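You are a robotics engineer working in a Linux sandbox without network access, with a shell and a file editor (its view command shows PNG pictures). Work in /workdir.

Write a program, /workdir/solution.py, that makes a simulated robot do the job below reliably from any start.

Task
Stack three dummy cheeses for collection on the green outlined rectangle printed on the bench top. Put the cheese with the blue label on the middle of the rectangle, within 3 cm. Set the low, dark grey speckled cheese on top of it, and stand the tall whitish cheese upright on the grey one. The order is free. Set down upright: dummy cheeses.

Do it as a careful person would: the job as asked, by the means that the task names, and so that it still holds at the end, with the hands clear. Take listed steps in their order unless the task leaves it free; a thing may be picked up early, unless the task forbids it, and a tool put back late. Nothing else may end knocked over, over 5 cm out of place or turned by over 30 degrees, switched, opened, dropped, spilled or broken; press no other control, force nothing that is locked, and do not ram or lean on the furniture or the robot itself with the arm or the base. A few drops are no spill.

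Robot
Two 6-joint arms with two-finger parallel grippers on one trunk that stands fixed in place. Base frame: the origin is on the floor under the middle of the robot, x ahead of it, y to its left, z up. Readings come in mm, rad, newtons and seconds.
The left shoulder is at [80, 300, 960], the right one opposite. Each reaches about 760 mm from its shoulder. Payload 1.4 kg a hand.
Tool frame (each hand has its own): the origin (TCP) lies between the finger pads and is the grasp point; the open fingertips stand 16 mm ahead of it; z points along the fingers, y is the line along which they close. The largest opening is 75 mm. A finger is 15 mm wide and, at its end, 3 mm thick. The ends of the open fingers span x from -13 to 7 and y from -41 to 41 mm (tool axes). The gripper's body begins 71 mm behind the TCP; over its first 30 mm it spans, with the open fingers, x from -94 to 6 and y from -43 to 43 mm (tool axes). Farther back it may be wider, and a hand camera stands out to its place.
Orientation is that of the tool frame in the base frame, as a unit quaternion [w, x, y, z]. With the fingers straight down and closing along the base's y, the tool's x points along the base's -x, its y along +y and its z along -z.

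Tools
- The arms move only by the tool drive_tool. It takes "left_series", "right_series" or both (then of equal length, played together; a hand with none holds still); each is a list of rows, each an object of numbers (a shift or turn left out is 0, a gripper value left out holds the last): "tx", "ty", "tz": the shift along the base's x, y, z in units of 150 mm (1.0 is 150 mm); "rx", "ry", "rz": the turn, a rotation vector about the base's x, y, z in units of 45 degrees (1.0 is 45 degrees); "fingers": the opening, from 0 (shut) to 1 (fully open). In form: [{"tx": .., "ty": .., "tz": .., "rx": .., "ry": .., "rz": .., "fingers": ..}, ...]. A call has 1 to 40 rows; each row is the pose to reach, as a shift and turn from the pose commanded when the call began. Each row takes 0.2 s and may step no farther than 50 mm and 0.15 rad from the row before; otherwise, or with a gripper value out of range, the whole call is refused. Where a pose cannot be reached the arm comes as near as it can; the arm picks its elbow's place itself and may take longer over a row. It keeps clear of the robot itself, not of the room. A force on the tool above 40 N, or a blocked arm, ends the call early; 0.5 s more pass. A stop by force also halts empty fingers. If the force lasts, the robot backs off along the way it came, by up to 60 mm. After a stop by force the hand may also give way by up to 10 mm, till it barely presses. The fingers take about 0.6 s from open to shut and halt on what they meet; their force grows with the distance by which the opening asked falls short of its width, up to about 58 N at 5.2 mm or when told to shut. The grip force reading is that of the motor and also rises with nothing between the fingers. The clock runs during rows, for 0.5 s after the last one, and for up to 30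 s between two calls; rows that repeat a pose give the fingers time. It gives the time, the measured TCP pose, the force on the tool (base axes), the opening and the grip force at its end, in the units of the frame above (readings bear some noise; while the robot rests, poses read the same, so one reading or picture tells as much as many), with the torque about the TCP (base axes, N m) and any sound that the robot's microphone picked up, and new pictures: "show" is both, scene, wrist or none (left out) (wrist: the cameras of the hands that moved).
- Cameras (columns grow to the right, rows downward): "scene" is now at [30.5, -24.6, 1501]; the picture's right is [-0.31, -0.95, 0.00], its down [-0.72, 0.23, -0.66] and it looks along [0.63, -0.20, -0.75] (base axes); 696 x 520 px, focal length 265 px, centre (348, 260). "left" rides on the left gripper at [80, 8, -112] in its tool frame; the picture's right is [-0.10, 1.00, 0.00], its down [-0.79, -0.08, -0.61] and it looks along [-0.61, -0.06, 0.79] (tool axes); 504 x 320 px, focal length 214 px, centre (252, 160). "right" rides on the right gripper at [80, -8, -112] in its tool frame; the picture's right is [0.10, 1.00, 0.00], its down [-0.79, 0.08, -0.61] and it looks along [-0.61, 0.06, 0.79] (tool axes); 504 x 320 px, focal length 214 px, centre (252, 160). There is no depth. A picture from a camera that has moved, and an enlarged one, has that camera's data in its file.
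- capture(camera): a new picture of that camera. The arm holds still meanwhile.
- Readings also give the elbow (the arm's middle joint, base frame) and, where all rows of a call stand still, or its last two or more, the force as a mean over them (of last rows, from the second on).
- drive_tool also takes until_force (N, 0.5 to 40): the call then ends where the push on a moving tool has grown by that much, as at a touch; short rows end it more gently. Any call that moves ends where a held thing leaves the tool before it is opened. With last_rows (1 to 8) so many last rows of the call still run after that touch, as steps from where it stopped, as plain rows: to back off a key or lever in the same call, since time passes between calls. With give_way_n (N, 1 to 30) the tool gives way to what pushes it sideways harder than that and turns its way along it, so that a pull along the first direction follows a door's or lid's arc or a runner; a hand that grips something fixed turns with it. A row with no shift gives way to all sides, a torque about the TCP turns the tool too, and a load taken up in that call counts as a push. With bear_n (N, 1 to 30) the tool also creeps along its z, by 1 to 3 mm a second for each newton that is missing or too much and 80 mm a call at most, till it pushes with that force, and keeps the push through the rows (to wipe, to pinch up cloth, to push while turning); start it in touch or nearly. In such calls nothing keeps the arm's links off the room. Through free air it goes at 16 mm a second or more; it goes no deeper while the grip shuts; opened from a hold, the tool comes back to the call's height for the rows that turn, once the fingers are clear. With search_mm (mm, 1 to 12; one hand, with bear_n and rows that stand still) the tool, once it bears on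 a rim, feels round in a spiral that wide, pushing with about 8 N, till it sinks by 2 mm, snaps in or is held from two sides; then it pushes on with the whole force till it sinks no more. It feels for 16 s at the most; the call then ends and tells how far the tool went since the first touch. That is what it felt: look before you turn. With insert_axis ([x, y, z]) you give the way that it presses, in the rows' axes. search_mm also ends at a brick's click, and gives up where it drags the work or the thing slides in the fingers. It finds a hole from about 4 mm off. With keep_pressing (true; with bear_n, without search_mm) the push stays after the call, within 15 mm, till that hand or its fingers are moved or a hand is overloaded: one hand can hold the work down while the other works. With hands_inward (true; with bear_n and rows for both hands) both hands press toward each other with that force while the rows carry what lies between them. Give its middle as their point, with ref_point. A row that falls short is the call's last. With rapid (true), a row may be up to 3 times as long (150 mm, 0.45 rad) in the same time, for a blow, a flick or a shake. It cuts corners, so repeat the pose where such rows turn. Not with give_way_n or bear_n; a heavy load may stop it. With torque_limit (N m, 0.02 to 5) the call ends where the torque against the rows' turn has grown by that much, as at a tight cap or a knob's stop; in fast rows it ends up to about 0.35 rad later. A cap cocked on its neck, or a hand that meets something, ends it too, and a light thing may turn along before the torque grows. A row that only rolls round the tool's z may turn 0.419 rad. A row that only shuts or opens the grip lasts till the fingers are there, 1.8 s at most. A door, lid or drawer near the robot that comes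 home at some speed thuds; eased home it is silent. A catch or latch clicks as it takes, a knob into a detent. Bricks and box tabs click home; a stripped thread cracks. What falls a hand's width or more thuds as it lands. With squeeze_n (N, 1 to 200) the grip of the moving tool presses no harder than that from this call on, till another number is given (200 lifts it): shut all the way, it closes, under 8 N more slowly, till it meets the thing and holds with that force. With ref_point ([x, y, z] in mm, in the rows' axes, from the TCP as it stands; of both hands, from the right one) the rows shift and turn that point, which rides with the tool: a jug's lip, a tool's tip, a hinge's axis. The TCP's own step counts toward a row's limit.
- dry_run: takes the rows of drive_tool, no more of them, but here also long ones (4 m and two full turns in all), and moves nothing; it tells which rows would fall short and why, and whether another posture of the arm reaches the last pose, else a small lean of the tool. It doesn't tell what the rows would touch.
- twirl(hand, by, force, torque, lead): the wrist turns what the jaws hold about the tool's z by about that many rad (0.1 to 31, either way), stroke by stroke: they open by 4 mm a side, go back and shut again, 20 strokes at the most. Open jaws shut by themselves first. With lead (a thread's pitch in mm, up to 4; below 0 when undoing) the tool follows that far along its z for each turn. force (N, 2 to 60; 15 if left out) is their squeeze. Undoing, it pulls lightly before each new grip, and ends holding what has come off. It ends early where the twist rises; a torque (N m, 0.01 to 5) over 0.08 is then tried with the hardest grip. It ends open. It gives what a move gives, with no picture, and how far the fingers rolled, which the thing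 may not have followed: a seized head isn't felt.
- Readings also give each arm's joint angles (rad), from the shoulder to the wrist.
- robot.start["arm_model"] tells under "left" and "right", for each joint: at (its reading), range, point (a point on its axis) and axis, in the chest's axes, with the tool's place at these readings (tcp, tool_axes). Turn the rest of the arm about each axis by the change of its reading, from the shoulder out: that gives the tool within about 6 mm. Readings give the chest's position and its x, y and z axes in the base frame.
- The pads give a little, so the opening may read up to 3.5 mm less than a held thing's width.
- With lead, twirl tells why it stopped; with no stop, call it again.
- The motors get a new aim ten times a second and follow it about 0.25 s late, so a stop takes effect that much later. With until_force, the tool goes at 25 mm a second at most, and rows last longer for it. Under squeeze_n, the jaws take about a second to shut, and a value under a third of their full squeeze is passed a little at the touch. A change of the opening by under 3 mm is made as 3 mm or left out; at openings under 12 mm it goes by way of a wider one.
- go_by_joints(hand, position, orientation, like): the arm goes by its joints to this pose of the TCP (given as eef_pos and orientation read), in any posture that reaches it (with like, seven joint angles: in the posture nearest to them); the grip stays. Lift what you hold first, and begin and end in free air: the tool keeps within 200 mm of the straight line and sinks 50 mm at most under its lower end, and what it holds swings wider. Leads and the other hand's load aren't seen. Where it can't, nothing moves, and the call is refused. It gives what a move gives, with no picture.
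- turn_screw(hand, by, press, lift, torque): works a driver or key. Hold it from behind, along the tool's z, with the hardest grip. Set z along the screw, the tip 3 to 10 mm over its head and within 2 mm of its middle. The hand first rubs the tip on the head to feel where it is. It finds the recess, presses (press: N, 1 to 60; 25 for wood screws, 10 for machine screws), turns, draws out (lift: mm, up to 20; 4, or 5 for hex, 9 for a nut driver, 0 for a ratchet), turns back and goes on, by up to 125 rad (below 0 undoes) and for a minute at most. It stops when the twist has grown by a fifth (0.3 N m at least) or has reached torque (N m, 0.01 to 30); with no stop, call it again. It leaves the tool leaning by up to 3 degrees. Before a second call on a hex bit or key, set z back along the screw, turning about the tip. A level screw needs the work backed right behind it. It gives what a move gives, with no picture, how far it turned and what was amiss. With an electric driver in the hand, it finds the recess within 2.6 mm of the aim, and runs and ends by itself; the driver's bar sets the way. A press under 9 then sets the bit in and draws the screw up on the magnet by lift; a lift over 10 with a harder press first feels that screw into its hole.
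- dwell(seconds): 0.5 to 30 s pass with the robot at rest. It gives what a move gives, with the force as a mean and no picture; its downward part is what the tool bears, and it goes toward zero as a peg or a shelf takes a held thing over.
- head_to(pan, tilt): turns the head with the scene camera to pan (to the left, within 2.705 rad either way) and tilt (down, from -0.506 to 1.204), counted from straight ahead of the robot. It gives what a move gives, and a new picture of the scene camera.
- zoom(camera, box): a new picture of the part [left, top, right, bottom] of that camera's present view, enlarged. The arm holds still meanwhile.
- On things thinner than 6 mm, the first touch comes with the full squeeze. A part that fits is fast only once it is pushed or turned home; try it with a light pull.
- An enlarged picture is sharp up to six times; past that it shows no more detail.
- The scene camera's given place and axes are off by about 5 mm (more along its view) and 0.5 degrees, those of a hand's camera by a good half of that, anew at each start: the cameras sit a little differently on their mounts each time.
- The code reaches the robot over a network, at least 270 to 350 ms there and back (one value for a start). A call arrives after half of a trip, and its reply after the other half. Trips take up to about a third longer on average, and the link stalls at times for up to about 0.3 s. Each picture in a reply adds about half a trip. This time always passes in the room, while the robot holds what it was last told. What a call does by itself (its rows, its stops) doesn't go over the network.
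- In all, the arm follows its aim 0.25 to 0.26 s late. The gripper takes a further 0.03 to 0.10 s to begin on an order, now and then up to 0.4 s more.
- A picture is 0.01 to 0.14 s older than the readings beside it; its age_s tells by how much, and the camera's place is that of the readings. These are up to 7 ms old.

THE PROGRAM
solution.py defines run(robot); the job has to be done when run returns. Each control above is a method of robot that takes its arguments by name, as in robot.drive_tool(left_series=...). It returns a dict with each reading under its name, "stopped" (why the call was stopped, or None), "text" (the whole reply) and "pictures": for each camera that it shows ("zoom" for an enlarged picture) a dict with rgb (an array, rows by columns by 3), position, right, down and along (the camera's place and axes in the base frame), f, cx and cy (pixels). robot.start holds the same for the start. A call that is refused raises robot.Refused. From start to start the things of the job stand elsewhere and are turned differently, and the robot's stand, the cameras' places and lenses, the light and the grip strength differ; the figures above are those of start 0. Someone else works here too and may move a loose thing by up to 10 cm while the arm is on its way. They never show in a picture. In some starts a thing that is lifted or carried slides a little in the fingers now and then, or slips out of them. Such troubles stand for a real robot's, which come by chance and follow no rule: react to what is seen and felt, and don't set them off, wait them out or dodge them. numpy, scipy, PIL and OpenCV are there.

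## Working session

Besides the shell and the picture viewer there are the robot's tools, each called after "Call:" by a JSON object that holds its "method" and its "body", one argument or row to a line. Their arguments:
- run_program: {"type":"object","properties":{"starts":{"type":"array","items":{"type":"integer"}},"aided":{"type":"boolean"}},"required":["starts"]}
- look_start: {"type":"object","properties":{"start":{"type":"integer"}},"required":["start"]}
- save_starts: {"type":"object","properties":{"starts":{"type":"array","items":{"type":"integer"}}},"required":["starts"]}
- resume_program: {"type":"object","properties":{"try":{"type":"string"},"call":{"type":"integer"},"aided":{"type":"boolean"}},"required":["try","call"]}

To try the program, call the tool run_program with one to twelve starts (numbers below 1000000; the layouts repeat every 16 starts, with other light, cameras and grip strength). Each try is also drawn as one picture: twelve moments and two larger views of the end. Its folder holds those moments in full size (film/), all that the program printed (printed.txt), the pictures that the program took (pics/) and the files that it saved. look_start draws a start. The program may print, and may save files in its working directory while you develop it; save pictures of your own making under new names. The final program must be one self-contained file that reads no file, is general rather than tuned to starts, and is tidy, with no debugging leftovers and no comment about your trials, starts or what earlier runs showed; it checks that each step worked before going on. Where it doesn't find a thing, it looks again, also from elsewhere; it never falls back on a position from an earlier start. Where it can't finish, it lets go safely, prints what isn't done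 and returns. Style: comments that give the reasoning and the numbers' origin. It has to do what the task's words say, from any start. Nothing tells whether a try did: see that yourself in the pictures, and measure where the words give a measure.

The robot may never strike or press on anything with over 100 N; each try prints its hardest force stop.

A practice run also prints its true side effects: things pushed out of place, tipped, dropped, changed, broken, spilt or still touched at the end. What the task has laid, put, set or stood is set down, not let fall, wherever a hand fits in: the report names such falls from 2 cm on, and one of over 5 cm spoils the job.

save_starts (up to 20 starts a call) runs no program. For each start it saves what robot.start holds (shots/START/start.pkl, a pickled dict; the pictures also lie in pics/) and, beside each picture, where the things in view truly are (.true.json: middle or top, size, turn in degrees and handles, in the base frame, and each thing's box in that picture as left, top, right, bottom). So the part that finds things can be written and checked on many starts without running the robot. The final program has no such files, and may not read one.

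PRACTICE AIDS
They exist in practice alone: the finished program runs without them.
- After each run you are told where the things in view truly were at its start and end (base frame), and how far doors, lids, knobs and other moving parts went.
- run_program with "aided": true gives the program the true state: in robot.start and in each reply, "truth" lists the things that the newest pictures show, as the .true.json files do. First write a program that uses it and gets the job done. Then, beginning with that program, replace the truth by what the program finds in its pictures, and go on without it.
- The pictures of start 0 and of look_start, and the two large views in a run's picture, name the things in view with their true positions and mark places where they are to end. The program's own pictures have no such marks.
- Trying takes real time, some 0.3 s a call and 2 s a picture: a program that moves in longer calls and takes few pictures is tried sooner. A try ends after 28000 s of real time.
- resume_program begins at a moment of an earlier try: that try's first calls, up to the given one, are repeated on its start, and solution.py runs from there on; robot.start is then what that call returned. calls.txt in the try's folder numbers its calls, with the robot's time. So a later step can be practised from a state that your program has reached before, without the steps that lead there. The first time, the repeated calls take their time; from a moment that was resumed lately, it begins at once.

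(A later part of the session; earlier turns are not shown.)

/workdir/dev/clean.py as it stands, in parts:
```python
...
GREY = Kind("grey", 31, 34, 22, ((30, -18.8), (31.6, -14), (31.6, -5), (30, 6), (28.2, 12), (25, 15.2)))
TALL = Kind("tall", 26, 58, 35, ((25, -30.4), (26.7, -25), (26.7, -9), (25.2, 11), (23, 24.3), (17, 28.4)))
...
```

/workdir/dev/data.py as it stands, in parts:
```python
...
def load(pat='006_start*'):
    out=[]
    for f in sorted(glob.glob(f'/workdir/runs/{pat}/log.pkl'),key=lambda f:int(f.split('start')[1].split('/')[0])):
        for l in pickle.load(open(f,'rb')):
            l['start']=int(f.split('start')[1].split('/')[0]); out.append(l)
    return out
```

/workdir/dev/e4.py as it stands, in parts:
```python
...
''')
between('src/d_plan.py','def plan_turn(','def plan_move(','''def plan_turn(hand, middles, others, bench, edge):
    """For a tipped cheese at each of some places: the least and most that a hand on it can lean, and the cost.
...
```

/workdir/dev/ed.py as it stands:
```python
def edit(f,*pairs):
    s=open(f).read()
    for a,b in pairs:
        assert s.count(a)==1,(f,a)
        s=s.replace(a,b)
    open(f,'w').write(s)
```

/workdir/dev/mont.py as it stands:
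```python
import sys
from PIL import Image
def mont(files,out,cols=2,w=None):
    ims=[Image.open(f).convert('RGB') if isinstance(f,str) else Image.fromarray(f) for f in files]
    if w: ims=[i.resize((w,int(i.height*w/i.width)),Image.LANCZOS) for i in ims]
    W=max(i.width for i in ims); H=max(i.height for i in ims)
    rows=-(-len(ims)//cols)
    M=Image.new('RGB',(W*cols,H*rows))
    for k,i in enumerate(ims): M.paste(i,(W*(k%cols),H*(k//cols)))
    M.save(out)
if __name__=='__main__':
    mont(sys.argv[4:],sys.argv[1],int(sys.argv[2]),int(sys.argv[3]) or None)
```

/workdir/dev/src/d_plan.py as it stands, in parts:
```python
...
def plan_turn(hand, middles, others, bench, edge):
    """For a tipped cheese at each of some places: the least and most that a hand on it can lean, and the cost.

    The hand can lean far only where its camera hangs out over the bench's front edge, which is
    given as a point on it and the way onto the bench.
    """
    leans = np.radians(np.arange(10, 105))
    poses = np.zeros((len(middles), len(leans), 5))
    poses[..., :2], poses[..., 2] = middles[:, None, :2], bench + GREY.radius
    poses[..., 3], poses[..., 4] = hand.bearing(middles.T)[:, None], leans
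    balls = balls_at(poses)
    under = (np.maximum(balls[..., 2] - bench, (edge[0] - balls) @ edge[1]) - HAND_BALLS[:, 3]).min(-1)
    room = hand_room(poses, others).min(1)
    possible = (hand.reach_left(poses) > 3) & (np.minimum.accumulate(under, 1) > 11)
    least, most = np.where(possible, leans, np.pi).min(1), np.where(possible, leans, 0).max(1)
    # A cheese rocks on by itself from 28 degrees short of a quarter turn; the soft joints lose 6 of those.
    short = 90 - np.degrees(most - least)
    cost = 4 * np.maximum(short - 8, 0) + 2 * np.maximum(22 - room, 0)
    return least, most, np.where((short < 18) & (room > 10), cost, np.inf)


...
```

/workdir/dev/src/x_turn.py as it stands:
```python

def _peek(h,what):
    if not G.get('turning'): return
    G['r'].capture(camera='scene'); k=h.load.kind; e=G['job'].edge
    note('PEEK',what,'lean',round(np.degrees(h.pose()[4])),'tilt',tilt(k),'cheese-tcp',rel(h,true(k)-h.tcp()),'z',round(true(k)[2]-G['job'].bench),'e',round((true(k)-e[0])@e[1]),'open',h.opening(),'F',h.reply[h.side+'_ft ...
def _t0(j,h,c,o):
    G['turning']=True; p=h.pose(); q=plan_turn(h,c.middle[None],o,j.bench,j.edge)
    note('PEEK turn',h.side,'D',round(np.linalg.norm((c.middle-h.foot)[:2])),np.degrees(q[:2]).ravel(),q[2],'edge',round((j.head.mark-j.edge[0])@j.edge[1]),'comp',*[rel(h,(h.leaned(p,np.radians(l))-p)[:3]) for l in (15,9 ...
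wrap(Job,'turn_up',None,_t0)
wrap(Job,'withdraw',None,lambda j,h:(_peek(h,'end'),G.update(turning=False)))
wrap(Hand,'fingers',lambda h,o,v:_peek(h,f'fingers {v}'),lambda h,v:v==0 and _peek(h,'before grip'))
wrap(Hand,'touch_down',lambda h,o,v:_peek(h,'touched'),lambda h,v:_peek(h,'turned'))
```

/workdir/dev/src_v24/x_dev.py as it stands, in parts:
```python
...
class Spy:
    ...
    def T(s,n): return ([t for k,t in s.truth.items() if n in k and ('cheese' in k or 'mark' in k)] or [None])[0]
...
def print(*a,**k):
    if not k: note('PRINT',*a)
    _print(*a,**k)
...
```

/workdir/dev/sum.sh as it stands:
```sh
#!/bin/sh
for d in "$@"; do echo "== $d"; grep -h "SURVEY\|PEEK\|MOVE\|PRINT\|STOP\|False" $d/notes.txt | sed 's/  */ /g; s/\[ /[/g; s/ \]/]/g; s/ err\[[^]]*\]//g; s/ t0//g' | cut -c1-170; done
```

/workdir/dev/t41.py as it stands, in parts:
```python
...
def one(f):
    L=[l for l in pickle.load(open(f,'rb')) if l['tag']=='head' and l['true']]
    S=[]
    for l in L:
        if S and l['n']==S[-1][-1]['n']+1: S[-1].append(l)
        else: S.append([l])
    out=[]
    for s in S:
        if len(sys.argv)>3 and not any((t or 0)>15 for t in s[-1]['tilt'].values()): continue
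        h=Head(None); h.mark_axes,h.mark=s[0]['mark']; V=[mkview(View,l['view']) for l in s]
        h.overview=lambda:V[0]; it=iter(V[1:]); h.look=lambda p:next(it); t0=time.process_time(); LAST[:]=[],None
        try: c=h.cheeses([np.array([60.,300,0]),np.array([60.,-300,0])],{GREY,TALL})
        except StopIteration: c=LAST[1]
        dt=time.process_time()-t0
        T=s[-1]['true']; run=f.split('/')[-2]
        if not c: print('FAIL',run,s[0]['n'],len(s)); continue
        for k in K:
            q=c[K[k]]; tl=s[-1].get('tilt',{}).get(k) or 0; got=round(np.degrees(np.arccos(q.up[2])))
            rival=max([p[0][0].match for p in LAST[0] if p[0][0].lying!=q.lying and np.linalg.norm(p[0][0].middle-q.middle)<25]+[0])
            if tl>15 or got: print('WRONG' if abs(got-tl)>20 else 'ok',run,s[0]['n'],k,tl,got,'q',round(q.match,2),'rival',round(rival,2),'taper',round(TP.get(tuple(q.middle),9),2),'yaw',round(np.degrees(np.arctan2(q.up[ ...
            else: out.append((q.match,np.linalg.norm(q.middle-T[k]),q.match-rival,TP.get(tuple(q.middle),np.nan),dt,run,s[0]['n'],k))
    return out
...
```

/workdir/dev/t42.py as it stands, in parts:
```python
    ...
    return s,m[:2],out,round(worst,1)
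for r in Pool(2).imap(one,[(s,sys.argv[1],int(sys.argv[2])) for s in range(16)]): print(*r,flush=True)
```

```bash
cd /workdir/dev; export OMP_NUM_THREADS=1 OPENBLAS_NUM_THREADS=1; python3 - <<'E'
from ed import edit
edit('src/d_plan.py',("middles[:, None, :2], bench + GREY.radius","middles[:, None, :2], bench + TALL.grip"),("under, 1) > 11","under, 1) > 12"))
edit('t41.py',("'yaw',round(np.degrees(np.arctan2(q.up[1],q.up[0]))),q.middle-T[k])","'yaw',round(np.degrees(np.arctan2(q.up[1],q.up[0]))),q.middle-T[k],round(dt),'s',flush=True)"),("print('FAIL',run,s[0]['n'],len(s))","print('FAIL',run,s[0]['n'],len(s),round(dt),'s',flush=True)"))
edit('t42.py',("[(s,sys.argv[1],int(sys.argv[2])) for s in range(16)]","[(s,sys.argv[1],k) for s in eval(sys.argv[3]) for k in eval(sys.argv[2])]"))
E
./mk.sh dev "x_drop.py x_turn.py"; python3 t42.py grey 'range(8)' '[14,15]';  timeout 400 python3 t41.py clean.py '02[56]_start2[01][125789]' tipped 2>&1 | grep "ok\|WRONG\|FAIL\|Error"
```

```text
1485 /workdir/solution.py
14 [ 424. -163.] ['gl l34 s0 TURN l25-99 c32 e57 y100', 'gr l46 s0', 'tl l54 s0'] 1.2
14 [ 424. -163.] ['gl l34 s0 TURN l23-99 c24 e57 y80', 'gl l46 s0', 'tl l52 s0'] 1.3
14 [ 424. -163.] ['gl l34 s0 TURN l24-99 c28 e57 y80', 'gr l38 s0', 'tr l52 s0'] 1.0
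14 [ 424. -163.] ['gl l34 s0 TURN l22-99 c20 e57 y80', 'gl l46 s0', 'tl l52 s0'] 1.1
14 [ 424. -163.] ['gl l34 s0 TURN l25-99 c32 e57 y80', 'gr l38 s0', 'tr l52 s0'] 1.0
14 [ 424. -163.] ['gl l34 s0 TURN l26-99 c36 e57 y140', 'gr l46 s0', 'tl l54 s0'] 0.9
14 [ 424. -163.] ['gl l34 s0 TURN l23-99 c24 e57 y140', 'gr l46 s0', 'tl l52 s0'] 1.1
14 [ 424. -163.] ['gl l34 s0 TURN l24-99 c28 e57 y80', 'gr l38 s0', 'tr l52 s0'] 1.1
15 [ 615. -115.] ['gr l44 s0 TURN l21-99 c16 e57 y-80', 'gr l48 s0', 'tl l48 s0', 'tr l54 s0'] 1.0
15 [ 615. -115.] ['gr l46 s0 TURN l23-99 c24 e57 y-80', 'gr l48 s0', 'tl l48 s0', 'tr l56 s0'] 1.1
15 [ 615. -115.] ['gr l46 s0 TURN l21-99 c16 e57 y-80', 'gr l48 s0', 'tl l48 s0', 'tr l54 s0'] 1.1
15 [ 615. -115.] ['gr l42 s0 TURN l17-99 c0 e57 y-80', 'gr l46 s0', 'tl l48 s0', 'tr l52 s0'] 1.1
15 [ 615. -115.] ['gr l40 s0 TURN l16-97 c4 e57 y-80', 'gr l46 s0', 'tl l48 s0', 'tr l52 s0'] 1.1
15 [ 615. -115.] ['gr l46 s0 TURN l25-99 c32 e57 y-80', 'gr l50 s0', 'tl l48 s0', 'tr l56 s0'] 1.1
15 [ 615. -115.] ['gr l38 s0 TURN l18-97 c12 e57 y-80', 'gr l46 s0', 'tl l48 s0', 'tr l52 s0'] 1.1
15 [ 615. -115.] ['gr l46 s0 TURN l21-99 c16 e57 y-80', 'gr l48 s0', 'tl l48 s0', 'tr l54 s0'] 1.1
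ok 025_start201 67 grey 180 180 q 0.57 rival 0 taper 9 yaw -180 [-0.78  0.58  0.  ] 3 s
ok 025_start202 108 grey 180 180 q 0.49 rival 0 taper 9 yaw -180 [0.2  0.41 0.  ] 5 s
ok 025_start205 68 grey 180 180 q 0.57 rival 0 taper 9 yaw -180 [0.01 0.37 0.  ] 4 s
ok 025_start207 100 grey 180 180 q 0.49 rival 0 taper 9 yaw -180 [-0.51  1.06  0.  ] 4 s
ok 025_start208 71 grey 180 180 q 0.52 rival 0 taper 9 yaw -180 [0.3  0.52 0.  ] 5 s
ok 025_start209 70 grey 180 180 q 0.55 rival 0 taper 9 yaw -180 [-0.18  0.22  0.  ] 5 s
ok 026_start201 67 grey 180 180 q 0.54 rival 0 taper 9 yaw -180 [-0.58  0.81  0.  ] 5 s
ok 026_start208 72 grey 180 180 q 0.52 rival 0 taper 9 yaw -180 [-0.65  1.27  0.  ] 6 s
ok 026_start209 70 grey 180 180 q 0.47 rival 0 taper 9 yaw -180 [-0.32  0.55  0.  ] 6 s
ok 026_start212 71 grey 180 180 q 0.5 rival 0.38 taper 9 yaw -180 [ 0.02 -0.1   0.  ] 5 s
ok 026_start212 138 grey 96 90 q 0.58 rival 0.33 taper 9 yaw -30 [-0.25  1.06  1.  ] 12 s
ok 026_start212 147 grey 96 90 q 0.58 rival 0.34 taper 9 yaw -30 [-0.28  1.06  1.  ] 13 s
FAIL 026_start212 165 4 7 s
FAIL 026_start212 172 5 4 s
FAIL 026_start212 178 9 5 s
FAIL 026_start212 188 5 5 s
FAIL 026_start212 194 5 5 s
```

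```bash
cd /workdir/dev; cat > t44.py <<'E'
import pickle,sys
from mont import mont
ims=[]
for a in sys.argv[1:]:
    r,*ns=a.split(':'); L={l['n']:l for l in pickle.load(open(f'/workdir/runs/{r}/log.pkl','rb'))}
    for n in ns: ims.append(L[int(n)]['view']['rgb']); print(n,L[int(n)]['tilt'])
mont(ims,'/workdir/pics/a.png',min(len(ims),3),460)
E
python3 t44.py 026_start212:138:165:172
```

```text
138 {'blue': 0, 'grey': 96, 'tall': 0}
165 {'blue': 0, 'grey': 96, 'tall': 0}
172 {'blue': 0, 'grey': 96, 'tall': 0}
```

View /workdir/pics/a.png

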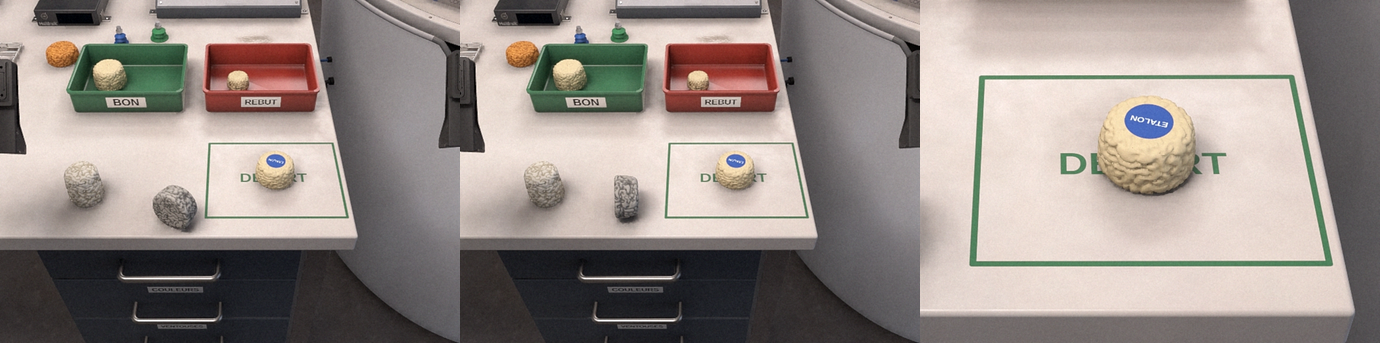

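Call:
{"method": "run_program", "body": {
  "starts": [212,222,223,215,213,238],
  "aided": true
}}

```text
start 212: the program ran to its end; ended at 253 s after 158 calls; force stops 0; side effects: grey cheese on the floor; grey cheese was dropped, not set down; picture: runs/027_start212/film.png
truly, at the start (base frame, mm): blue-labelled dummy cheese middle [579.0, 113.0, 948.0], turned 90.0 degrees; green pick-up mark top [565.0, -65.0, 930.0], turned -90.0 degrees; ash grey dummy cheese middle [495.0, 110.0, 947.0], turned -90.0 degrees; tall white dummy cheese middle [528.0, 223.0, 959.0], turned -161.0 degrees; top right drawer middle [629.0, 105.0, 798.0], slid to 0.0 (shut 0.0, open 380.0); second right drawer middle [629.0, 105.0, 649.0], slid to 0.0 (shut 0.0, open 380.0)
truly, at the end (base frame, mm): blue-labelled dummy cheese middle [565.0, -66.0, 948.0], turned 73.0 degrees; green pick-up mark top [565.0, -65.0, 930.0], turned -90.0 degrees; ash grey dummy cheese middle [238.0, 125.0, 17.0], turned 19.0 degrees; top right drawer middle [629.0, 105.0, 798.0], slid to 0.0 (shut 0.0, open 380.0); reject tray middle [800.0, -50.0, 955.0], turned -90.0 degrees
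truly, parts that move: top right drawer slides from 0 (shut) to 380 (open) mm: 0 at the start, 0 to 0 on the way, 0 at the end; second right drawer slides from 0 (shut) to 380 (open) mm: 0 at the start, 0 to 0 on the way, 0 at the end
Looking again, because dropped on purpose.
DROP grey d=34 gap=24 along=124 aside=21 z=17 tilts [0, 180, 0]
Looking again, because the left hand ended 40 mm from its goal.
Not done, because the left hand ended 39 mm from its goal. Not seen in place: the grey, the tall cheese.

start 222: the program ran to its end; ended at 401 s after 241 calls; force stops 0; side effects: none; picture: runs/027_start222/film.png
truly, at the start (base frame, mm): blue-labelled dummy cheese middle [538.0, -76.0, 948.0], turned -159.0 degrees; green pick-up mark top [424.0, -163.0, 930.0], turned -135.0 degrees; ash grey dummy cheese middle [472.0, 4.0, 947.0], turned 63.0 degrees; tall white dummy cheese middle [594.0, 28.0, 959.0], turned -135.0 degrees; reject tray middle [601.0, -318.0, 955.0], turned -135.0 degrees; undersized dummy cheese middle [629.0, -290.0, 947.0], turned -135.0 degrees; top right drawer middle [590.0, -88.0, 798.0], slid to 0.0 (shut 0.0, open 380.0)
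truly, at the end (base frame, mm): blue-labelled dummy cheese middle [424.0, -163.0, 948.0], turned -163.0 degrees; green pick-up mark top [424.0, -163.0, 930.0], turned -135.0 degrees; ash grey dummy cheese middle [425.0, -164.0, 983.0], turned 164.0 degrees; tall white dummy cheese middle [425.0, -164.0, 1029.0], turned -146.0 degrees; reject tray middle [601.0, -318.0, 955.0], turned -135.0 degrees; undersized dummy cheese middle [629.0, -290.0, 947.0], turned -135.0 degrees; pass tray middle [771.0, -149.0, 955.0], turned -135.0 degrees; top right drawer middle [590.0, -88.0, 798.0], slid to 0.0 (shut 0.0, open 380.0); round dummy cheese middle [810.0, -124.0, 954.0], turned -135.0 degrees; emergency stop middle [772.0, -567.0, 1023.0], slid to 0.0 (shut 0.0, open 7.0); scan button middle [826.0, -522.0, 1000.0], slid to -0.0 (shut 0.0, open 4.0); suction cup middle [877.0, -297.0, 949.0], turned -135.0 degrees
truly, parts that move: top right drawer slides from 0 (shut) to 380 (open) mm: 0 at the start, 0 to 0 on the way, 0 at the end; emergency stop slides from 0 (shut) to 7 (open) mm: 0 at the start, 0 to 0 on the way, 0 at the end; scan button slides from 0 (shut) to 4 (open) mm: -0 at the start, -0 to -0 on the way, -0 at the end; second right drawer slides from 0 (shut) to 380 (open) mm: 0 at the start, 0 to 0 on the way, 0 at the end
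Looking again, because dropped on purpose.
DROP grey d=36 gap=34 along=130 aside=-8 z=17 tilts [0, 180, 0]
Looking again, because a move was stopped in row 5 (right hand): the held thing left the tool.

start 223: the program ran to its end; ended at 424 s after 256 calls; force stops 0; side effects: none; picture: runs/027_start223/film.png
truly, at the start (base frame, mm): blue-labelled dummy cheese middle [544.0, -27.0, 948.0], turned -6.0 degrees; green pick-up mark top [615.0, -115.0, 930.0], turned -90.0 degrees; ash grey dummy cheese middle [533.0, 60.0, 947.0], turned -90.0 degrees; tall white dummy cheese middle [588.0, 140.0, 959.0], turned -90.0 degrees; top right drawer middle [679.0, 55.0, 798.0], slid to 0.0 (shut 0.0, open 380.0); second right drawer middle [679.0, 55.0, 649.0], slid to 0.0 (shut 0.0, open 380.0)
truly, at the end (base frame, mm): blue-labelled dummy cheese middle [615.0, -113.0, 948.0], turned -49.0 degrees; green pick-up mark top [615.0, -115.0, 930.0], turned -90.0 degrees; ash grey dummy cheese middle [607.0, -119.0, 983.0], turned 60.0 degrees; tall white dummy cheese middle [603.0, -119.0, 1029.0], turned -115.0 degrees; round dummy cheese middle [848.0, 185.0, 954.0], turned -90.0 degrees; pass tray middle [838.0, 140.0, 955.0], turned -90.0 degrees; top right drawer middle [679.0, 55.0, 798.0], slid to 0.0 (shut 0.0, open 380.0)
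truly, parts that move: top right drawer slides from 0 (shut) to 380 (open) mm: 0 at the start, 0 to 0 on the way, 0 at the end; second right drawer slides from 0 (shut) to 380 (open) mm: 0 at the start, 0 to 0 on the way, 0 at the end
Looking again, because dropped on purpose.
DROP grey d=32 gap=32 along=130 aside=7 z=17 tilts [0, 180, 0]

start 215: the program ran to its end; ended at 421 s after 262 calls; force stops 0; side effects: none; picture: runs/027_start215/film.png
truly, at the start (base frame, mm): blue-labelled dummy cheese middle [621.0, 34.0, 948.0], turned 35.0 degrees; green pick-up mark top [615.0, -115.0, 930.0], turned -90.0 degrees; ash grey dummy cheese middle [531.0, 32.0, 947.0], turned -171.0 degrees; tall white dummy cheese middle [594.0, 161.0, 959.0], turned 71.0 degrees; top right drawer middle [679.0, 55.0, 798.0], slid to 0.0 (shut 0.0, open 380.0); second right drawer middle [679.0, 55.0, 649.0], slid to 0.0 (shut 0.0, open 380.0)
truly, at the end (base frame, mm): blue-labelled dummy cheese middle [612.0, -112.0, 948.0], turned 25.0 degrees; green pick-up mark top [615.0, -115.0, 930.0], turned -90.0 degrees; ash grey dummy cheese middle [612.0, -112.0, 983.0], turned -14.0 degrees; tall white dummy cheese middle [613.0, -112.0, 1029.0], turned 46.0 degrees; round dummy cheese middle [860.0, 185.0, 954.0], turned -90.0 degrees; pass tray middle [850.0, 140.0, 955.0], turned -90.0 degrees; top right drawer middle [679.0, 55.0, 798.0], slid to 0.0 (shut 0.0, open 380.0)
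truly, parts that move: top right drawer slides from 0 (shut) to 380 (open) mm: 0 at the start, 0 to 0 on the way, 0 at the end; second right drawer slides from 0 (shut) to 380 (open) mm: 0 at the start, 0 to 0 on the way, 0 at the end
Looking again, because a move was stopped in row 5 (right hand): the held thing left the tool.
Looking again, because dropped on purpose.
DROP grey d=33 gap=36 along=132 aside=2 z=17 tilts [0, 180, 0]

start 213: the program ran to its end; ended at 332 s after 176 calls; force stops 0; side effects: grey cheese tipped; grey cheese on the floor; grey cheese was dropped, not set down; picture: runs/027_start213/film.png
truly, at the start (base frame, mm): blue-labelled dummy cheese middle [600.0, 69.0, 948.0], turned -90.0 degrees; green pick-up mark top [565.0, -65.0, 930.0], turned -90.0 degrees; ash grey dummy cheese middle [479.0, 78.0, 947.0], turned -75.0 degrees; tall white dummy cheese middle [550.0, 190.0, 959.0], turned -90.0 degrees; top right drawer middle [629.0, 105.0, 798.0], slid to 0.0 (shut 0.0, open 380.0); second right drawer middle [629.0, 105.0, 649.0], slid to 0.0 (shut 0.0, open 380.0)
truly, at the end (base frame, mm): blue-labelled dummy cheese middle [570.0, -71.0, 948.0], turned -84.0 degrees; green pick-up mark top [565.0, -65.0, 930.0], turned -90.0 degrees; ash grey dummy cheese middle [254.0, -91.0, 29.0], turned 154.0 degrees; tall white dummy cheese middle [550.0, 190.0, 959.0], turned -90.0 degrees; round dummy cheese middle [810.0, 235.0, 954.0], turned -90.0 degrees; reject tray middle [800.0, -50.0, 955.0], turned -90.0 degrees; pass tray middle [800.0, 190.0, 955.0], turned -90.0 degrees
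truly, parts that move: top right drawer slides from 0 (shut) to 380 (open) mm: 0 at the start, 0 to 0 on the way, 0 at the end; second right drawer slides from 0 (shut) to 380 (open) mm: 0 at the start, 0 to 0 on the way, 0 at the end
Looking again, because dropped on purpose.
DROP grey d=29 gap=21 along=151 aside=16 z=17 tilts [0, 180, 0]
Looking again, because the grey cheese is not where it was.
Looking again, because the tall cheese is not where it was.
Not done, because the right hand ended 36 mm from its goal. Not seen in place: the grey, the tall cheese.

start 238: the program ran to its end; ended at 372 s after 239 calls; force stops 0; side effects: none; picture: runs/027_start238/film.png
truly, at the start (base frame, mm): blue-labelled dummy cheese middle [538.0, -76.0, 948.0], turned -159.0 degrees; green pick-up mark top [424.0, -163.0, 930.0], turned -135.0 degrees; ash grey dummy cheese middle [472.0, 4.0, 947.0], turned 63.0 degrees; tall white dummy cheese middle [594.0, 28.0, 959.0], turned -135.0 degrees; reject tray middle [601.0, -318.0, 955.0], turned -135.0 degrees; undersized dummy cheese middle [629.0, -290.0, 947.0], turned -135.0 degrees; top right drawer middle [590.0, -88.0, 798.0], slid to 0.0 (shut 0.0, open 380.0)
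truly, at the end (base frame, mm): blue-labelled dummy cheese middle [428.0, -160.0, 948.0], turned -158.0 degrees; green pick-up mark top [424.0, -163.0, 930.0], turned -135.0 degrees; ash grey dummy cheese middle [429.0, -158.0, 983.0], turned 167.0 degrees; tall white dummy cheese middle [431.0, -158.0, 1029.0], turned -148.0 degrees; reject tray middle [601.0, -318.0, 955.0], turned -135.0 degrees; undersized dummy cheese middle [629.0, -290.0, 947.0], turned -135.0 degrees; pass tray middle [771.0, -149.0, 955.0], turned -135.0 degrees; top right drawer middle [590.0, -88.0, 798.0], slid to 0.0 (shut 0.0, open 380.0); round dummy cheese middle [810.0, -124.0, 954.0], turned -135.0 degrees; emergency stop middle [772.0, -567.0, 1023.0], slid to 0.0 (shut 0.0, open 7.0)
truly, parts that move: top right drawer slides from 0 (shut) to 380 (open) mm: 0 at the start, 0 to 0 on the way, 0 at the end; emergency stop slides from 0 (shut) to 7 (open) mm: 0 at the start, 0 to 0 on the way, 0 at the end; scan button slides from 0 (shut) to 4 (open) mm: -0 at the start, -0 to -0 on the way, -0 at the end; second right drawer slides from 0 (shut) to 380 (open) mm: 0 at the start, 0 to 0 on the way, 0 at the end
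Looking again, because the blue-labelled cheese is not where it was.
Looking again, because dropped on purpose.
DROP grey d=33 gap=35 along=123 aside=7 z=17 tilts [0, 180, 0]
```

```bash
cd /workdir/runs; cat > /workdir/dev/pk.sh <<'E'
#!/bin/sh
for d in "$@"; do echo == $d; awk '/PEEK turn/{p=1} p&&(/PEEK/||/STOP/){print} /PEEK end/{p=0}' $d/notes.txt | grep -v "fingers 0\|start lean\|turned lean" | sed 's/  */ /g; s/\[ /[/g; s/ \]/]/g; s/PEEK //; s/ open .*//; s/cheese-tcp //' | cut -c1-150; done
E
chmod +x /workdir/dev/pk.sh; /workdir/dev/pk.sh 027_start222 027_start223; for s in 212 213; do echo == $s; awk '/PEEK turn/{p=1} p{print}' 027_start$s/notes.txt | sed 's/  */ /g; s/\[ /[/g; s/ \]/]/g; s/ vs tcp.*//' | cut -c1-130 | grep -v "fingers 7\|fingers 5" | head -90; done
```

```text
== 027_start222
93 turn left D 526 [24. 99.] [28.] edge 117 comp [0.1 -0. -0.3] [-0.7 0. 0.6]
96 fingers 1.0 lean 34 tilt 180 [-4.7 3.2 -5.8] z 17 e 56
102 before grip lean 25 tilt 180 [-2. 3.5 -9.7] z 17 e 56
125 touched lean 99 tilt 105 [4.8 2.1 -3.4] z 30 e 61
127 fingers 1.0 lean 99 tilt 96 [-1.5 2. -3.5] z 30 e 55
136 before grip lean 25 tilt 96 [-1.2 1.5 -13.9] z 30 e 55
157 touched lean 100 tilt 20 [5. 2.4 -6.4] z 26 e 60
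159 fingers 1.0 lean 99 tilt 0 [3.6 2.5 -12.2] z 17 e 58
161 end lean 35 tilt 0 [5.9 3.6 -21.8] z 17 e 58
== 027_start223
99 turn right D 510 [19. 94.] [28.] edge 140 comp [0.4 -0. -0.8] [-1.3 0. 0.6]
102 fingers 1.0 lean 44 tilt 180 [-8.6 1.5 -8.7] z 17 e 77
111 before grip lean 19 tilt 180 [-1.3 1.5 -6.7] z 17 e 77
133 touched lean 95 tilt 104 [2.7 0.9 -6.6] z 30 e 81
135 fingers 1.0 lean 95 tilt 96 [-3.3 1.1 -6.5] z 30 e 75
143 before grip lean 19 tilt 96 [-0.4 1.6 -2.8] z 30 e 75
165 touched lean 95 tilt 20 [-0.9 0.1 -5.] z 26 e 75
167 fingers 1.0 lean 94 tilt 0 [-1.6 0.8 -12.] z 17 e 74
169 end lean 44 tilt 0 [-0.3 0. -18.8] z 17 e 74
== 212
95 PEEK turn left D 485 [15. 97.] [0.] edge 116 comp [0.8 -0. -2.1] [-4.3 0. 2.7]
96 PEEK start lean 39 tilt 178 cheese-tcp [-3.6 -3.4 -5.5] z 18 e 52 open 59.5 F [1.9, -1.0, -0.4]
98 PEEK fingers 1.0 lean 39 tilt 180 cheese-tcp [-3.5 -3.4 -6.6] z 17 e 52 open 74.9 F [0.4, -0.8, -1.8]
99 to [497.9 91.6 957.5] off [1.8 1.6 9.8] trim [2.4 1.6 7.7] z 967.3 F [-1.0, -0.7, -0.6] 74.9
100 to [498.1 91.4 957.9] off [0.9 0.9 4.1] trim [1. 0.3 -0.1] z 962.0 F [-5.7, 2.3, -1.6] 74.9
101 to [498.4 91.1 958.2] off [0.5 1. 1.2] trim [0.3 -0.4 -3.4] z 959.4 F [-13.0, 6.0, -4.6] 74.9
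102 sight grey q0.49 vs guess [-4.7 -1.4 -1.3] vs true [-1.5 1.2 -1.3]
103 to [494.1 91.5 956.3] off [3.6 0.9 -3.3] trim [-0.1 -1.3 -4.4] z 953.0 F [6.3, -2.2, 3.4] 74.9
104 PEEK before grip lean 15 tilt 180 cheese-tcp [-3.6 -2.1 -1.6] z 17 e 52 open 74.9 F [6.3, -2.2, 3.4]
106 PEEK fingers 0.0 lean 16 tilt 180 cheese-tcp [-3.6 -0.4 -1.4] z 17 e 52 open 59.0 F [7.2, -2.2, 3.2]
107 to [493.5 91.8 976.6] off [-1.9 1.3 3.5] trim [0. 0. 12.] z 980.1 F [4.2, -1.9, -1.4] 59.0
108 to [489.1 93.9 979.5] off [-0.6 -0.2 8.2] trim [0. 0. 12.] z 987.7 F [-0.6, -1.2, 4.2] 59.0
109 PEEK turned lean 96 tilt 100 cheese-tcp [6.1 -3.2 -12.3] z 41 e 51 open 59.0 F [-0.6, -1.2, 4.2]
109 touch_down 934.4
110 to [489.1 93.9 977.] off [-0.4 -0.6 7.2] trim [0. 0. 12.] z 984.2 F [-0.5, -0.5, 1.7] 59.0
111 to [489.1 93.9 974.5] off [-0.4 0.4 8.1] trim [0. 0. 12.] z 982.6 F [-0.1, -1.0, 2.2] 59.0
112 to [489.1 93.9 972.] off [-0.2 0.2 8.3] trim [0. 0. 12.] z 980.3 F [-0.2, -1.5, 1.5] 59.0
113 to [489.1 93.9 969.5] off [-1.1 0.2 8.5] trim [0. 0. 12.] z 978.0 F [0.2, -0.7, 1.4] 59.0
114 to [489.1 93.9 967.] off [-0.5 -0.4 8.6] trim [0. 0. 12.] z 975.6 F [-1.3, 0.0, 1.9] 59.0
115 to [489.1 93.9 964.5] off [-0.3 -1.3 10.6] trim [0. 0. 12.] z 975.1 F [-2.3, 1.0, 3.5] 59.0
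116 to [489.1 93.9 962.] off [0.1 -0.2 13.1] trim [0. 0. 12.] z 975.1 F [-0.6, -0.2, 2.3] 59.0
117 to [489.1 93.9 959.5] off [0.3 0. 15.5] trim [0. 0. 12.] z 975.0 F [-1.1, 0.6, 2.8] 59.0
118 to [489.1 93.9 957.] off [0.4 0.1 17.9] trim [0. 0. 12.] z 974.9 F [-0.6, 1.3, 2.5] 59.0
119 to [489.1 93.9 954.5] off [0.6 0.6 20.2] trim [0. 0. 12.] z 974.7 F [-0.6, 0.4, 3.2] 59.0
120 to [489.1 93.9 952.] off [0.3 0.4 22.5] trim [0. 0. 12.] z 974.5 F [0.7, 0.3, 3.3] 59.0
121 to [487.5 94.7 949.5] off [-0.9 0. 24.8] trim [0. 0. 12.] z 974.3 F [0.4, -1.0, 3.1] 59.0
122 STOP None ['left hand out of reach, approached as far as the arm can: row 3 (row 3: joint 4 at its end (1 is at the shoulder);
122 to [483.7 96.5 947.] off [-0.8 0.3 27.6] trim [0. 0. 12.] z 974.6 F [3.3, -1.8, -1.3] 59.0
123 to [477.1 99.7 963.] off [5.4 0.4 12.8] trim [0. 0. 12.] z 975.8 F [1.6, -1.1, -3.9] 59.0
123 touched 41.4
124 PEEK touched lean 96 tilt 99 cheese-tcp [6.2 -2.8 -11.4] z 30 e 45 open 59.0 F [1.6, -1.1, -3.9]
126 PEEK fingers 1.0 lean 96 tilt 96 cheese-tcp [4.7 -7. -12.3] z 30 e 41 open 74.9 F [2.5, -1.4, -3.3]
127 to [482.8 97. 964.1] off [1.8 0. 8.2] trim [0. 0. 12.] z 972.2 F [-0.9, -0.2, -4.8] 74.9
128 to [488.4 94.3 965.1] off [1. 0.1 9.5] trim [-1.4 -0. 5.5] z 974.6 F [-7.8, 3.4, -2.4] 74.9
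129 to [494.1 91.5 966.2] off [1.7 1.1 0.9] trim [-2.2 -0.1 -2.1] z 967.1 F [1.6, -0.1, 0.1] 74.9
130 sight grey q0.54 vs guess [-10. -5.9 -1.2] vs true [-1.3 0.8 -0.2]
131 to [483.9 89.7 963.5] off [-0.3 -1.3 -6.1] trim [-3.6 -1. -2.9] z 957.4 F [-7.5, 4.3, -4.1] 74.9
132 to [483.9 89.7 963.5] off [0.5 -0.8 3.7] trim [-3.3 0. 2.] z 967.2 F [-7.1, 3.6, -2.7] 74.9
133 PEEK before grip lean 14 tilt 96 cheese-tcp [-1.6 0.2 -2.8] z 30 e 41 open 74.9 F [-7.1, 3.6, -2.7]
135 PEEK fingers 0.0 lean 15 tilt 96 cheese-tcp [-1.3 -1.6 -7.] z 29 e 41 open 58.2 F [-1.4, 0.2, 0.0]
136 to [483.4 89.9 969.8] off [2.2 0.5 6.7] trim [0. 0. 12.] z 976.5 F [-3.6, 1.0, -2.4] 58.0
137 to [478.9 92. 972.7] off [4.3 -0.1 12.1] trim [0. 0. 12.] z 984.8 F [-0.6, -0.5, 3.9] 58.0
138 PEEK turned lean 95 tilt 16 cheese-tcp [13. -2.2 -10.4] z 40 e 52 open 58.0 F [-0.6, -0.5, 3.9]
138 touch_down 934.4
139 to [478.9 92. 970.2] off [3.9 -0.2 9.9] trim [0. 0. 12.] z 980.1 F [1.2, -1.1, 1.5] 58.0
140 to [478.9 92. 967.7] off [3.2 0.5 10.8] trim [0. 0. 12.] z 978.5 F [-0.8, 0.3, -1.1] 58.0
141 to [478.9 92. 965.2] off [3.4 -0.7 10.8] trim [0. 0. 12.] z 976.0 F [0.3, -0.1, 2.3] 58.0
142 to [478.9 92. 962.7] off [3.9 -0.1 10.7] trim [0. 0. 12.] z 973.4 F [0.2, -0.7, 1.6] 58.0
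143 to [478.9 92. 960.2] off [4.1 0.1 10.] trim [0. 0. 12.] z 970.2 F [0.0, -0.8, 2.7] 58.0
144 to [478.9 92. 957.7] off [2.6 0.2 11.4] trim [0. 0. 12.] z 969.1 F [0.6, -0.4, 2.0] 58.0
145 to [478.5 92.2 955.2] off [1. 0.2 12.8] trim [0. 0. 12.] z 968.0 F [1.2, 0.0, 2.2] 58.0
146 to [476.4 93.3 952.7] off [0.3 0.5 15.1] trim [0. 0. 12.] z 967.8 F [1.3, -0.8, 3.0] 58.0
147 to [471.9 95.5 950.2] off [-2.3 0.8 17.5] trim [0. 0. 12.] z 967.7 F [1.9, -1.6, -1.6] 58.0
148 STOP None ['left hand out of reach, approached as far as the arm can: row 3 (row 3: joint 4 at its end (1 is at the shoulder);
148 to [464.2 99.3 947.7] off [-1.1 0.4 20.] trim [0. 0. 12.] z 967.7 F [2.7, -1.5, -2.6] 58.0
149 STOP None ['left hand out of reach, approached as far as the arm can: row 3 (row 3: joint 4 at its end (1 is at the shoulder);
149 to [452.2 105.3 945.2] off [-0.2 0.1 23.] trim [0. 0. 12.] z 968.2 F [2.5, -1.9, -2.4] 58.0
150 STOP None ['left hand out of reach, approached as far as the arm can: row 3 (row 3: joint 4 at its end (1 is at the shoulder);
150 to [434.3 114.2 942.7] off [6.3 -0.3 25.4] trim [0. 0. 12.] z 968.1 F [2.4, -0.2, -1.6] 58.0
151 STOP None ['left hand out of reach, approached as far as the arm can: row 3 (row 3: joint 4 at its end (1 is at the shoulder);
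151 to [416.4 123.1 940.2] off [14.3 -0.6 28.2] trim [0. 0. 12.] z 968.4 F [1.8, -1.7, -1.8] 58.0
152 to [398.5 132. 956.2] off [10.3 -0.4 19.5] trim [0. 0. 12.] z 975.7 F [2.5, -2.7, -5.6] 58.0
152 touched 41.3
153 PEEK touched lean 93 tilt 18 cheese-tcp [11.9 -1.4 -10.3] z 31 e -24 open 58.0 F [2.5, -2.7, -5.6]
155 PEEK fingers 1.0 lean 93 tilt 0 cheese-tcp [-157.6 -79.8 -956.2] z -913 e -211 open 74.9 F [2.1, -1.9, -2.8]
156 to [384.8 138.9 958.7] off [29.4 -1.1 26.6] trim [0. 0. 12.] z 985.3 F [-4.2, 1.6, -2.3] 74.9
156 PRINT Looking again, because the left hand ended 40 mm from its goal.
157 PEEK end lean 38 tilt 0 cheese-tcp [-161.2 -80.1 -963.9] z -913 e -211 open 74.9 F [-4.2, 1.6, -2.3]
158 to [326.8 166.5 1035.3] off [32.6 -1.9 20.9] trim [0. 0. 12.] z 1056.2 F [-0.1, 0.1, -2.8] 74.9
158 PRINT Not done, because the left hand ended 39 mm from its goal. Not seen in place: the grey, the tall cheese.
== 213
95 PEEK turn left D 490 [16. 98.] [0.] edge 117 comp [0.8 -0. -2.1] [-3.3 -0. 2.]
96 PEEK start lean 43 tilt 179 cheese-tcp [-2.7 -1.8 -6.9] z 20 e 54 open 59.4 F [-2.3, 1.1, -1.0]
98 PEEK fingers 1.0 lean 43 tilt 180 cheese-tcp [-3.7 -2.5 -9.9] z 17 e 53 open 74.6 F [-3.2, 1.2, -1.5]
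99 to [506.4 97.2 956.7] off [2.1 -0.5 5.5] trim [2.5 0.2 3.5] z 962.1 F [-8.2, 2.9, -2.9] 74.6
100 to [506.6 96.5 955.9] off [1.7 0.7 2.4] trim [0.8 0.6 -0.9] z 958.2 F [-6.8, 2.7, -2.2] 74.6
101 to [506.7 95.9 955.] off [-0.6 -0. 1.] trim [-0.6 0. -2.8] z 956.0 F [-12.3, 7.0, -5.7] 74.6
102 sight grey q0.46 vs guess [-4.6 0.1 -0.7] vs true [-0.5 0.8 -0.7]
103 to [503.3 97.5 953.7] off [0.9 -0.6 -5.1] trim [-0.1 0. -3.6] z 948.6 F [4.6, -2.1, 2.0] 74.6
104 to [503.3 97.5 953.7] off [-0.2 0.5 -0.9] trim [-0.8 0.5 0.5] z 952.8 F [-4.1, 1.5, -2.8] 74.6
105 PEEK before grip lean 16 tilt 180 cheese-tcp [-0.9 -1.3 -4.7] z 17 e 53 open 74.6 F [-4.1, 1.5, -2.8]
107 PEEK fingers 0.0 lean 16 tilt 180 cheese-tcp [-0.4 -1.6 -4.4] z 18 e 53 open 59.4 F [2.2, 0.0, 0.2]
108 to [502.8 97.7 973.7] off [-2.7 -0.6 3.4] trim [0. 0. 12.] z 977.0 F [-1.5, 1.5, -1.7] 59.4
109 to [499.2 99.4 976.2] off [-0.3 0.4 8.9] trim [0. 0. 12.] z 985.1 F [0.9, -0.6, 2.7] 59.4
110 PEEK turned lean 97 tilt 100 cheese-tcp [7.8 -0.4 -5.] z 49 e 57 open 59.4 F [0.9, -0.6, 2.7]
110 touch_down 931.2
111 to [499.2 99.4 973.7] off [-0. 0.3 7.7] trim [0. 0. 12.] z 981.4 F [-0.7, 0.0, 1.4] 59.4
112 to [499.2 99.4 971.2] off [-0.2 -0. 9.3] trim [0. 0. 12.] z 980.5 F [0.3, -0.7, 1.3] 59.4
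113 to [499.2 99.4 968.7] off [-0.4 -0. 8.7] trim [0. 0. 12.] z 977.4 F [0.3, -0.8, 1.3] 59.4
114 to [499.2 99.4 966.2] off [-0.7 0.2 8.6] trim [0. 0. 12.] z 974.8 F [0.5, 0.0, 2.1] 59.4
115 to [499.2 99.4 963.7] off [-0.2 0.5 7.2] trim [0. 0. 12.] z 970.9 F [-0.9, 0.1, 1.8] 59.4
116 to [499.2 99.4 961.2] off [-0.1 0.2 7.3] trim [0. 0. 12.] z 968.5 F [0.0, 0.6, 2.0] 59.4
117 to [499.2 99.4 958.7] off [0.5 0.1 8.] trim [0. 0. 12.] z 966.7 F [-0.3, -0.1, 0.3] 59.1
118 to [499.2 99.4 956.2] off [0.5 -0.1 8.9] trim [0. 0. 12.] z 965.1 F [-0.8, 0.7, 3.6] 59.1
119 to [499.2 99.4 953.7] off [0.6 0.4 11.3] trim [0. 0. 12.] z 965.0 F [-3.2, 0.2, 3.4] 59.1
120 to [498.4 99.8 951.2] off [-1.5 -0. 13.8] trim [0. 0. 12.] z 965.0 F [0.6, -0.3, 1.2] 59.1
121 to [495.8 100.9 948.7] off [-3.2 -0.2 16.] trim [0. 0. 12.] z 964.7 F [2.3, -1.7, 0.1] 59.1
122 STOP None ['left hand out of reach, approached as far as the arm can: row 1 (row 1: joint 4 at its end (1 is at the shoulder);
122 to [490.7 103.3 946.2] off [2.4 0.1 18.7] trim [0. 0. 12.] z 964.9 F [1.5, -0.6, -4.4] 59.1
123 STOP None ['left hand out of reach, approached as far as the arm can: row 3 (row 3: joint 4 at its end (1 is at the shoulder);
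123 to [482.2 107.1 943.7] off [4.5 -0.9 21.1] trim [0. 0. 12.] z 964.8 F [2.6, -0.3, -2.3] 59.1
124 STOP None ['left hand out of reach, approached as far as the arm can: row 3 (row 3: joint 4 at its end (1 is at the shoulder);
124 to [469.1 113.1 941.2] off [5.6 -1.1 23.8] trim [0. 0. 12.] z 965.0 F [4.1, -1.9, -4.7] 59.1
125 STOP None ['left hand out of reach, approached as far as the arm can: row 3 (row 3: joint 4 at its end (1 is at the shoulder);
125 to [450.9 121.4 938.7] off [12.9 -0.3 26.2] trim [0. 0. 12.] z 964.9 F [2.5, -0.5, -2.5] 59.1
126 STOP None ['left hand out of reach, approached as far as the arm can: row 3 (row 3: joint 4 at its end (1 is at the shoulder);
126 to [432.7 129.7 936.2] off [20.3 0.5 28.6] trim [0. 0. 12.] z 964.8 F [2.9, -1.8, -4.0] 59.1
127 STOP stopped in row 3 (left hand): the held thing left the tool; the commanded pose is now the measured one ['heard: thud', 's
127 to [414.5 138. 952.2] off [19.6 -0.4 27.9] trim [0. 0. 0.] z 980.1 F [1.3, 0.1, -1.9] 50.2
127 touched 49.0
128 PEEK touched lean 96 tilt 84 cheese-tcp [-48.7 -103.9 -947.] z -898 e -104 open 50.2 F [1.3, 0.1, -1.9]
130 PEEK fingers 1.0 lean 96 tilt 96 cheese-tcp [-67.3 -269.4 -949.] z -900 e -189 open 74.9 F [0.1, 0.0, 0.3]
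131 to [455.9 118.9 974.4] off [-2. 0.1 -0.7] trim [0. 0. 0.] z 973.7 F [-4.6, 1.7, -2.1] 74.9
132 to [479.6 108.2 968.7] off [0.2 -0.1 2.] trim [1.6 -0. 0.6] z 970.7 F [-4.4, 2.2, -1.8] 74.9
133 to [503.3 97.5 963.] off [0.9 -0.4 2.7] trim [1.4 0. -1.] z 965.7 F [-9.9, 3.9, -4.6] 74.9
134 sight grey q0.09 vs guess [2.3 0.5 8.5] vs true [151.2 273.1 940.5]
136 PEEK fingers 1.0 lean 17 tilt 96 cheese-tcp [-150.8 -272.2 -935.5] z -901 e -194 open 74.9 F [-6.8, 3.4, -3.1]
137 to [503.1 97.2 972.3] off [0.4 0.4 -9.] trim [0.7 0.3 -3.2] z 963.3 F [2.9, -1.8, 0.9] 74.9
137 PRINT Looking again, because the grey cheese is not where it was.
138 PEEK end lean 43 tilt 96 cheese-tcp [-150.3 -272.5 -933.2] z -901 e -194 open 74.9 F [2.9, -1.8, 0.9]
139 to [439.9 126.1 1044.3] off [4.7 0.4 -5.6] trim [0.7 0.3 -3.2] z 1038.6 F [3.0, -1.4, -0.6] 74.9
140 to [460. 300. 1101.2] off [-0.6 -0.6 -0.6] trim [0. 0. 0.] z 1100.5 F [-3.5, 0.0, -3.7] 74.9
144 to [460. -300. 1211.2] off [2.2 0.2 -6.7] trim [0. 0. 0.] z 1204.5 F [1.6, 0.0, 0.0] 74.9
145 to [460. 300. 1211.2] off [1.8 -0.3 -5.7] trim [0. 0. 0.] z 1205.4 F [-0.7, -0.7, -1.8] 74.9
172 SURVEY 69 blue [5.4 -6.1 18.] q0.59 err[0.5 -0. 0.] t0| tall [-303.6 -375.6 63.] q0.25 err[-290.3 -630.7 34.] t0| grey [-311.1
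172 MOVE tall right [261.3 -439.8 1000.2] [-34.8 52.] [283.1 -342.3 966.2] [-10.7 52.] reach [147.3 154.9]
173 to [196.6 -394.9 1061.7] off [3.4 0.8 0.9] trim [0. 0. 0.] z 1062.7 F [1.2, 1.5, 1.6] 74.9
174 sight tall q0.23 vs guess [-8. -18.6 13.1] vs true [117. -701.6 47.1]
174 PRINT Looking again, because the tall cheese is not where it was.
175 STOP None ['right hand out of reach, approached as far as the arm can: row 7 (row 7: joint 4 at its end (1 is at the shoulder)
175 to [131.9 -349.9 1123.3] off [12.8 2.8 -21.2] trim [0. 0. 0.] z 1102.1 F [-0.9, -1.3, -3.1] 74.9
176 to [460. -300. 1101.2] off [25.1 -18. -19.2] trim [0. 0. 0.] z 1082.0 F [-5.4, 0.1, -3.6] 74.9
176 PRINT Not done, because the right hand ended 36 mm from its goal. Not seen in place: the grey, the tall cheese.
```

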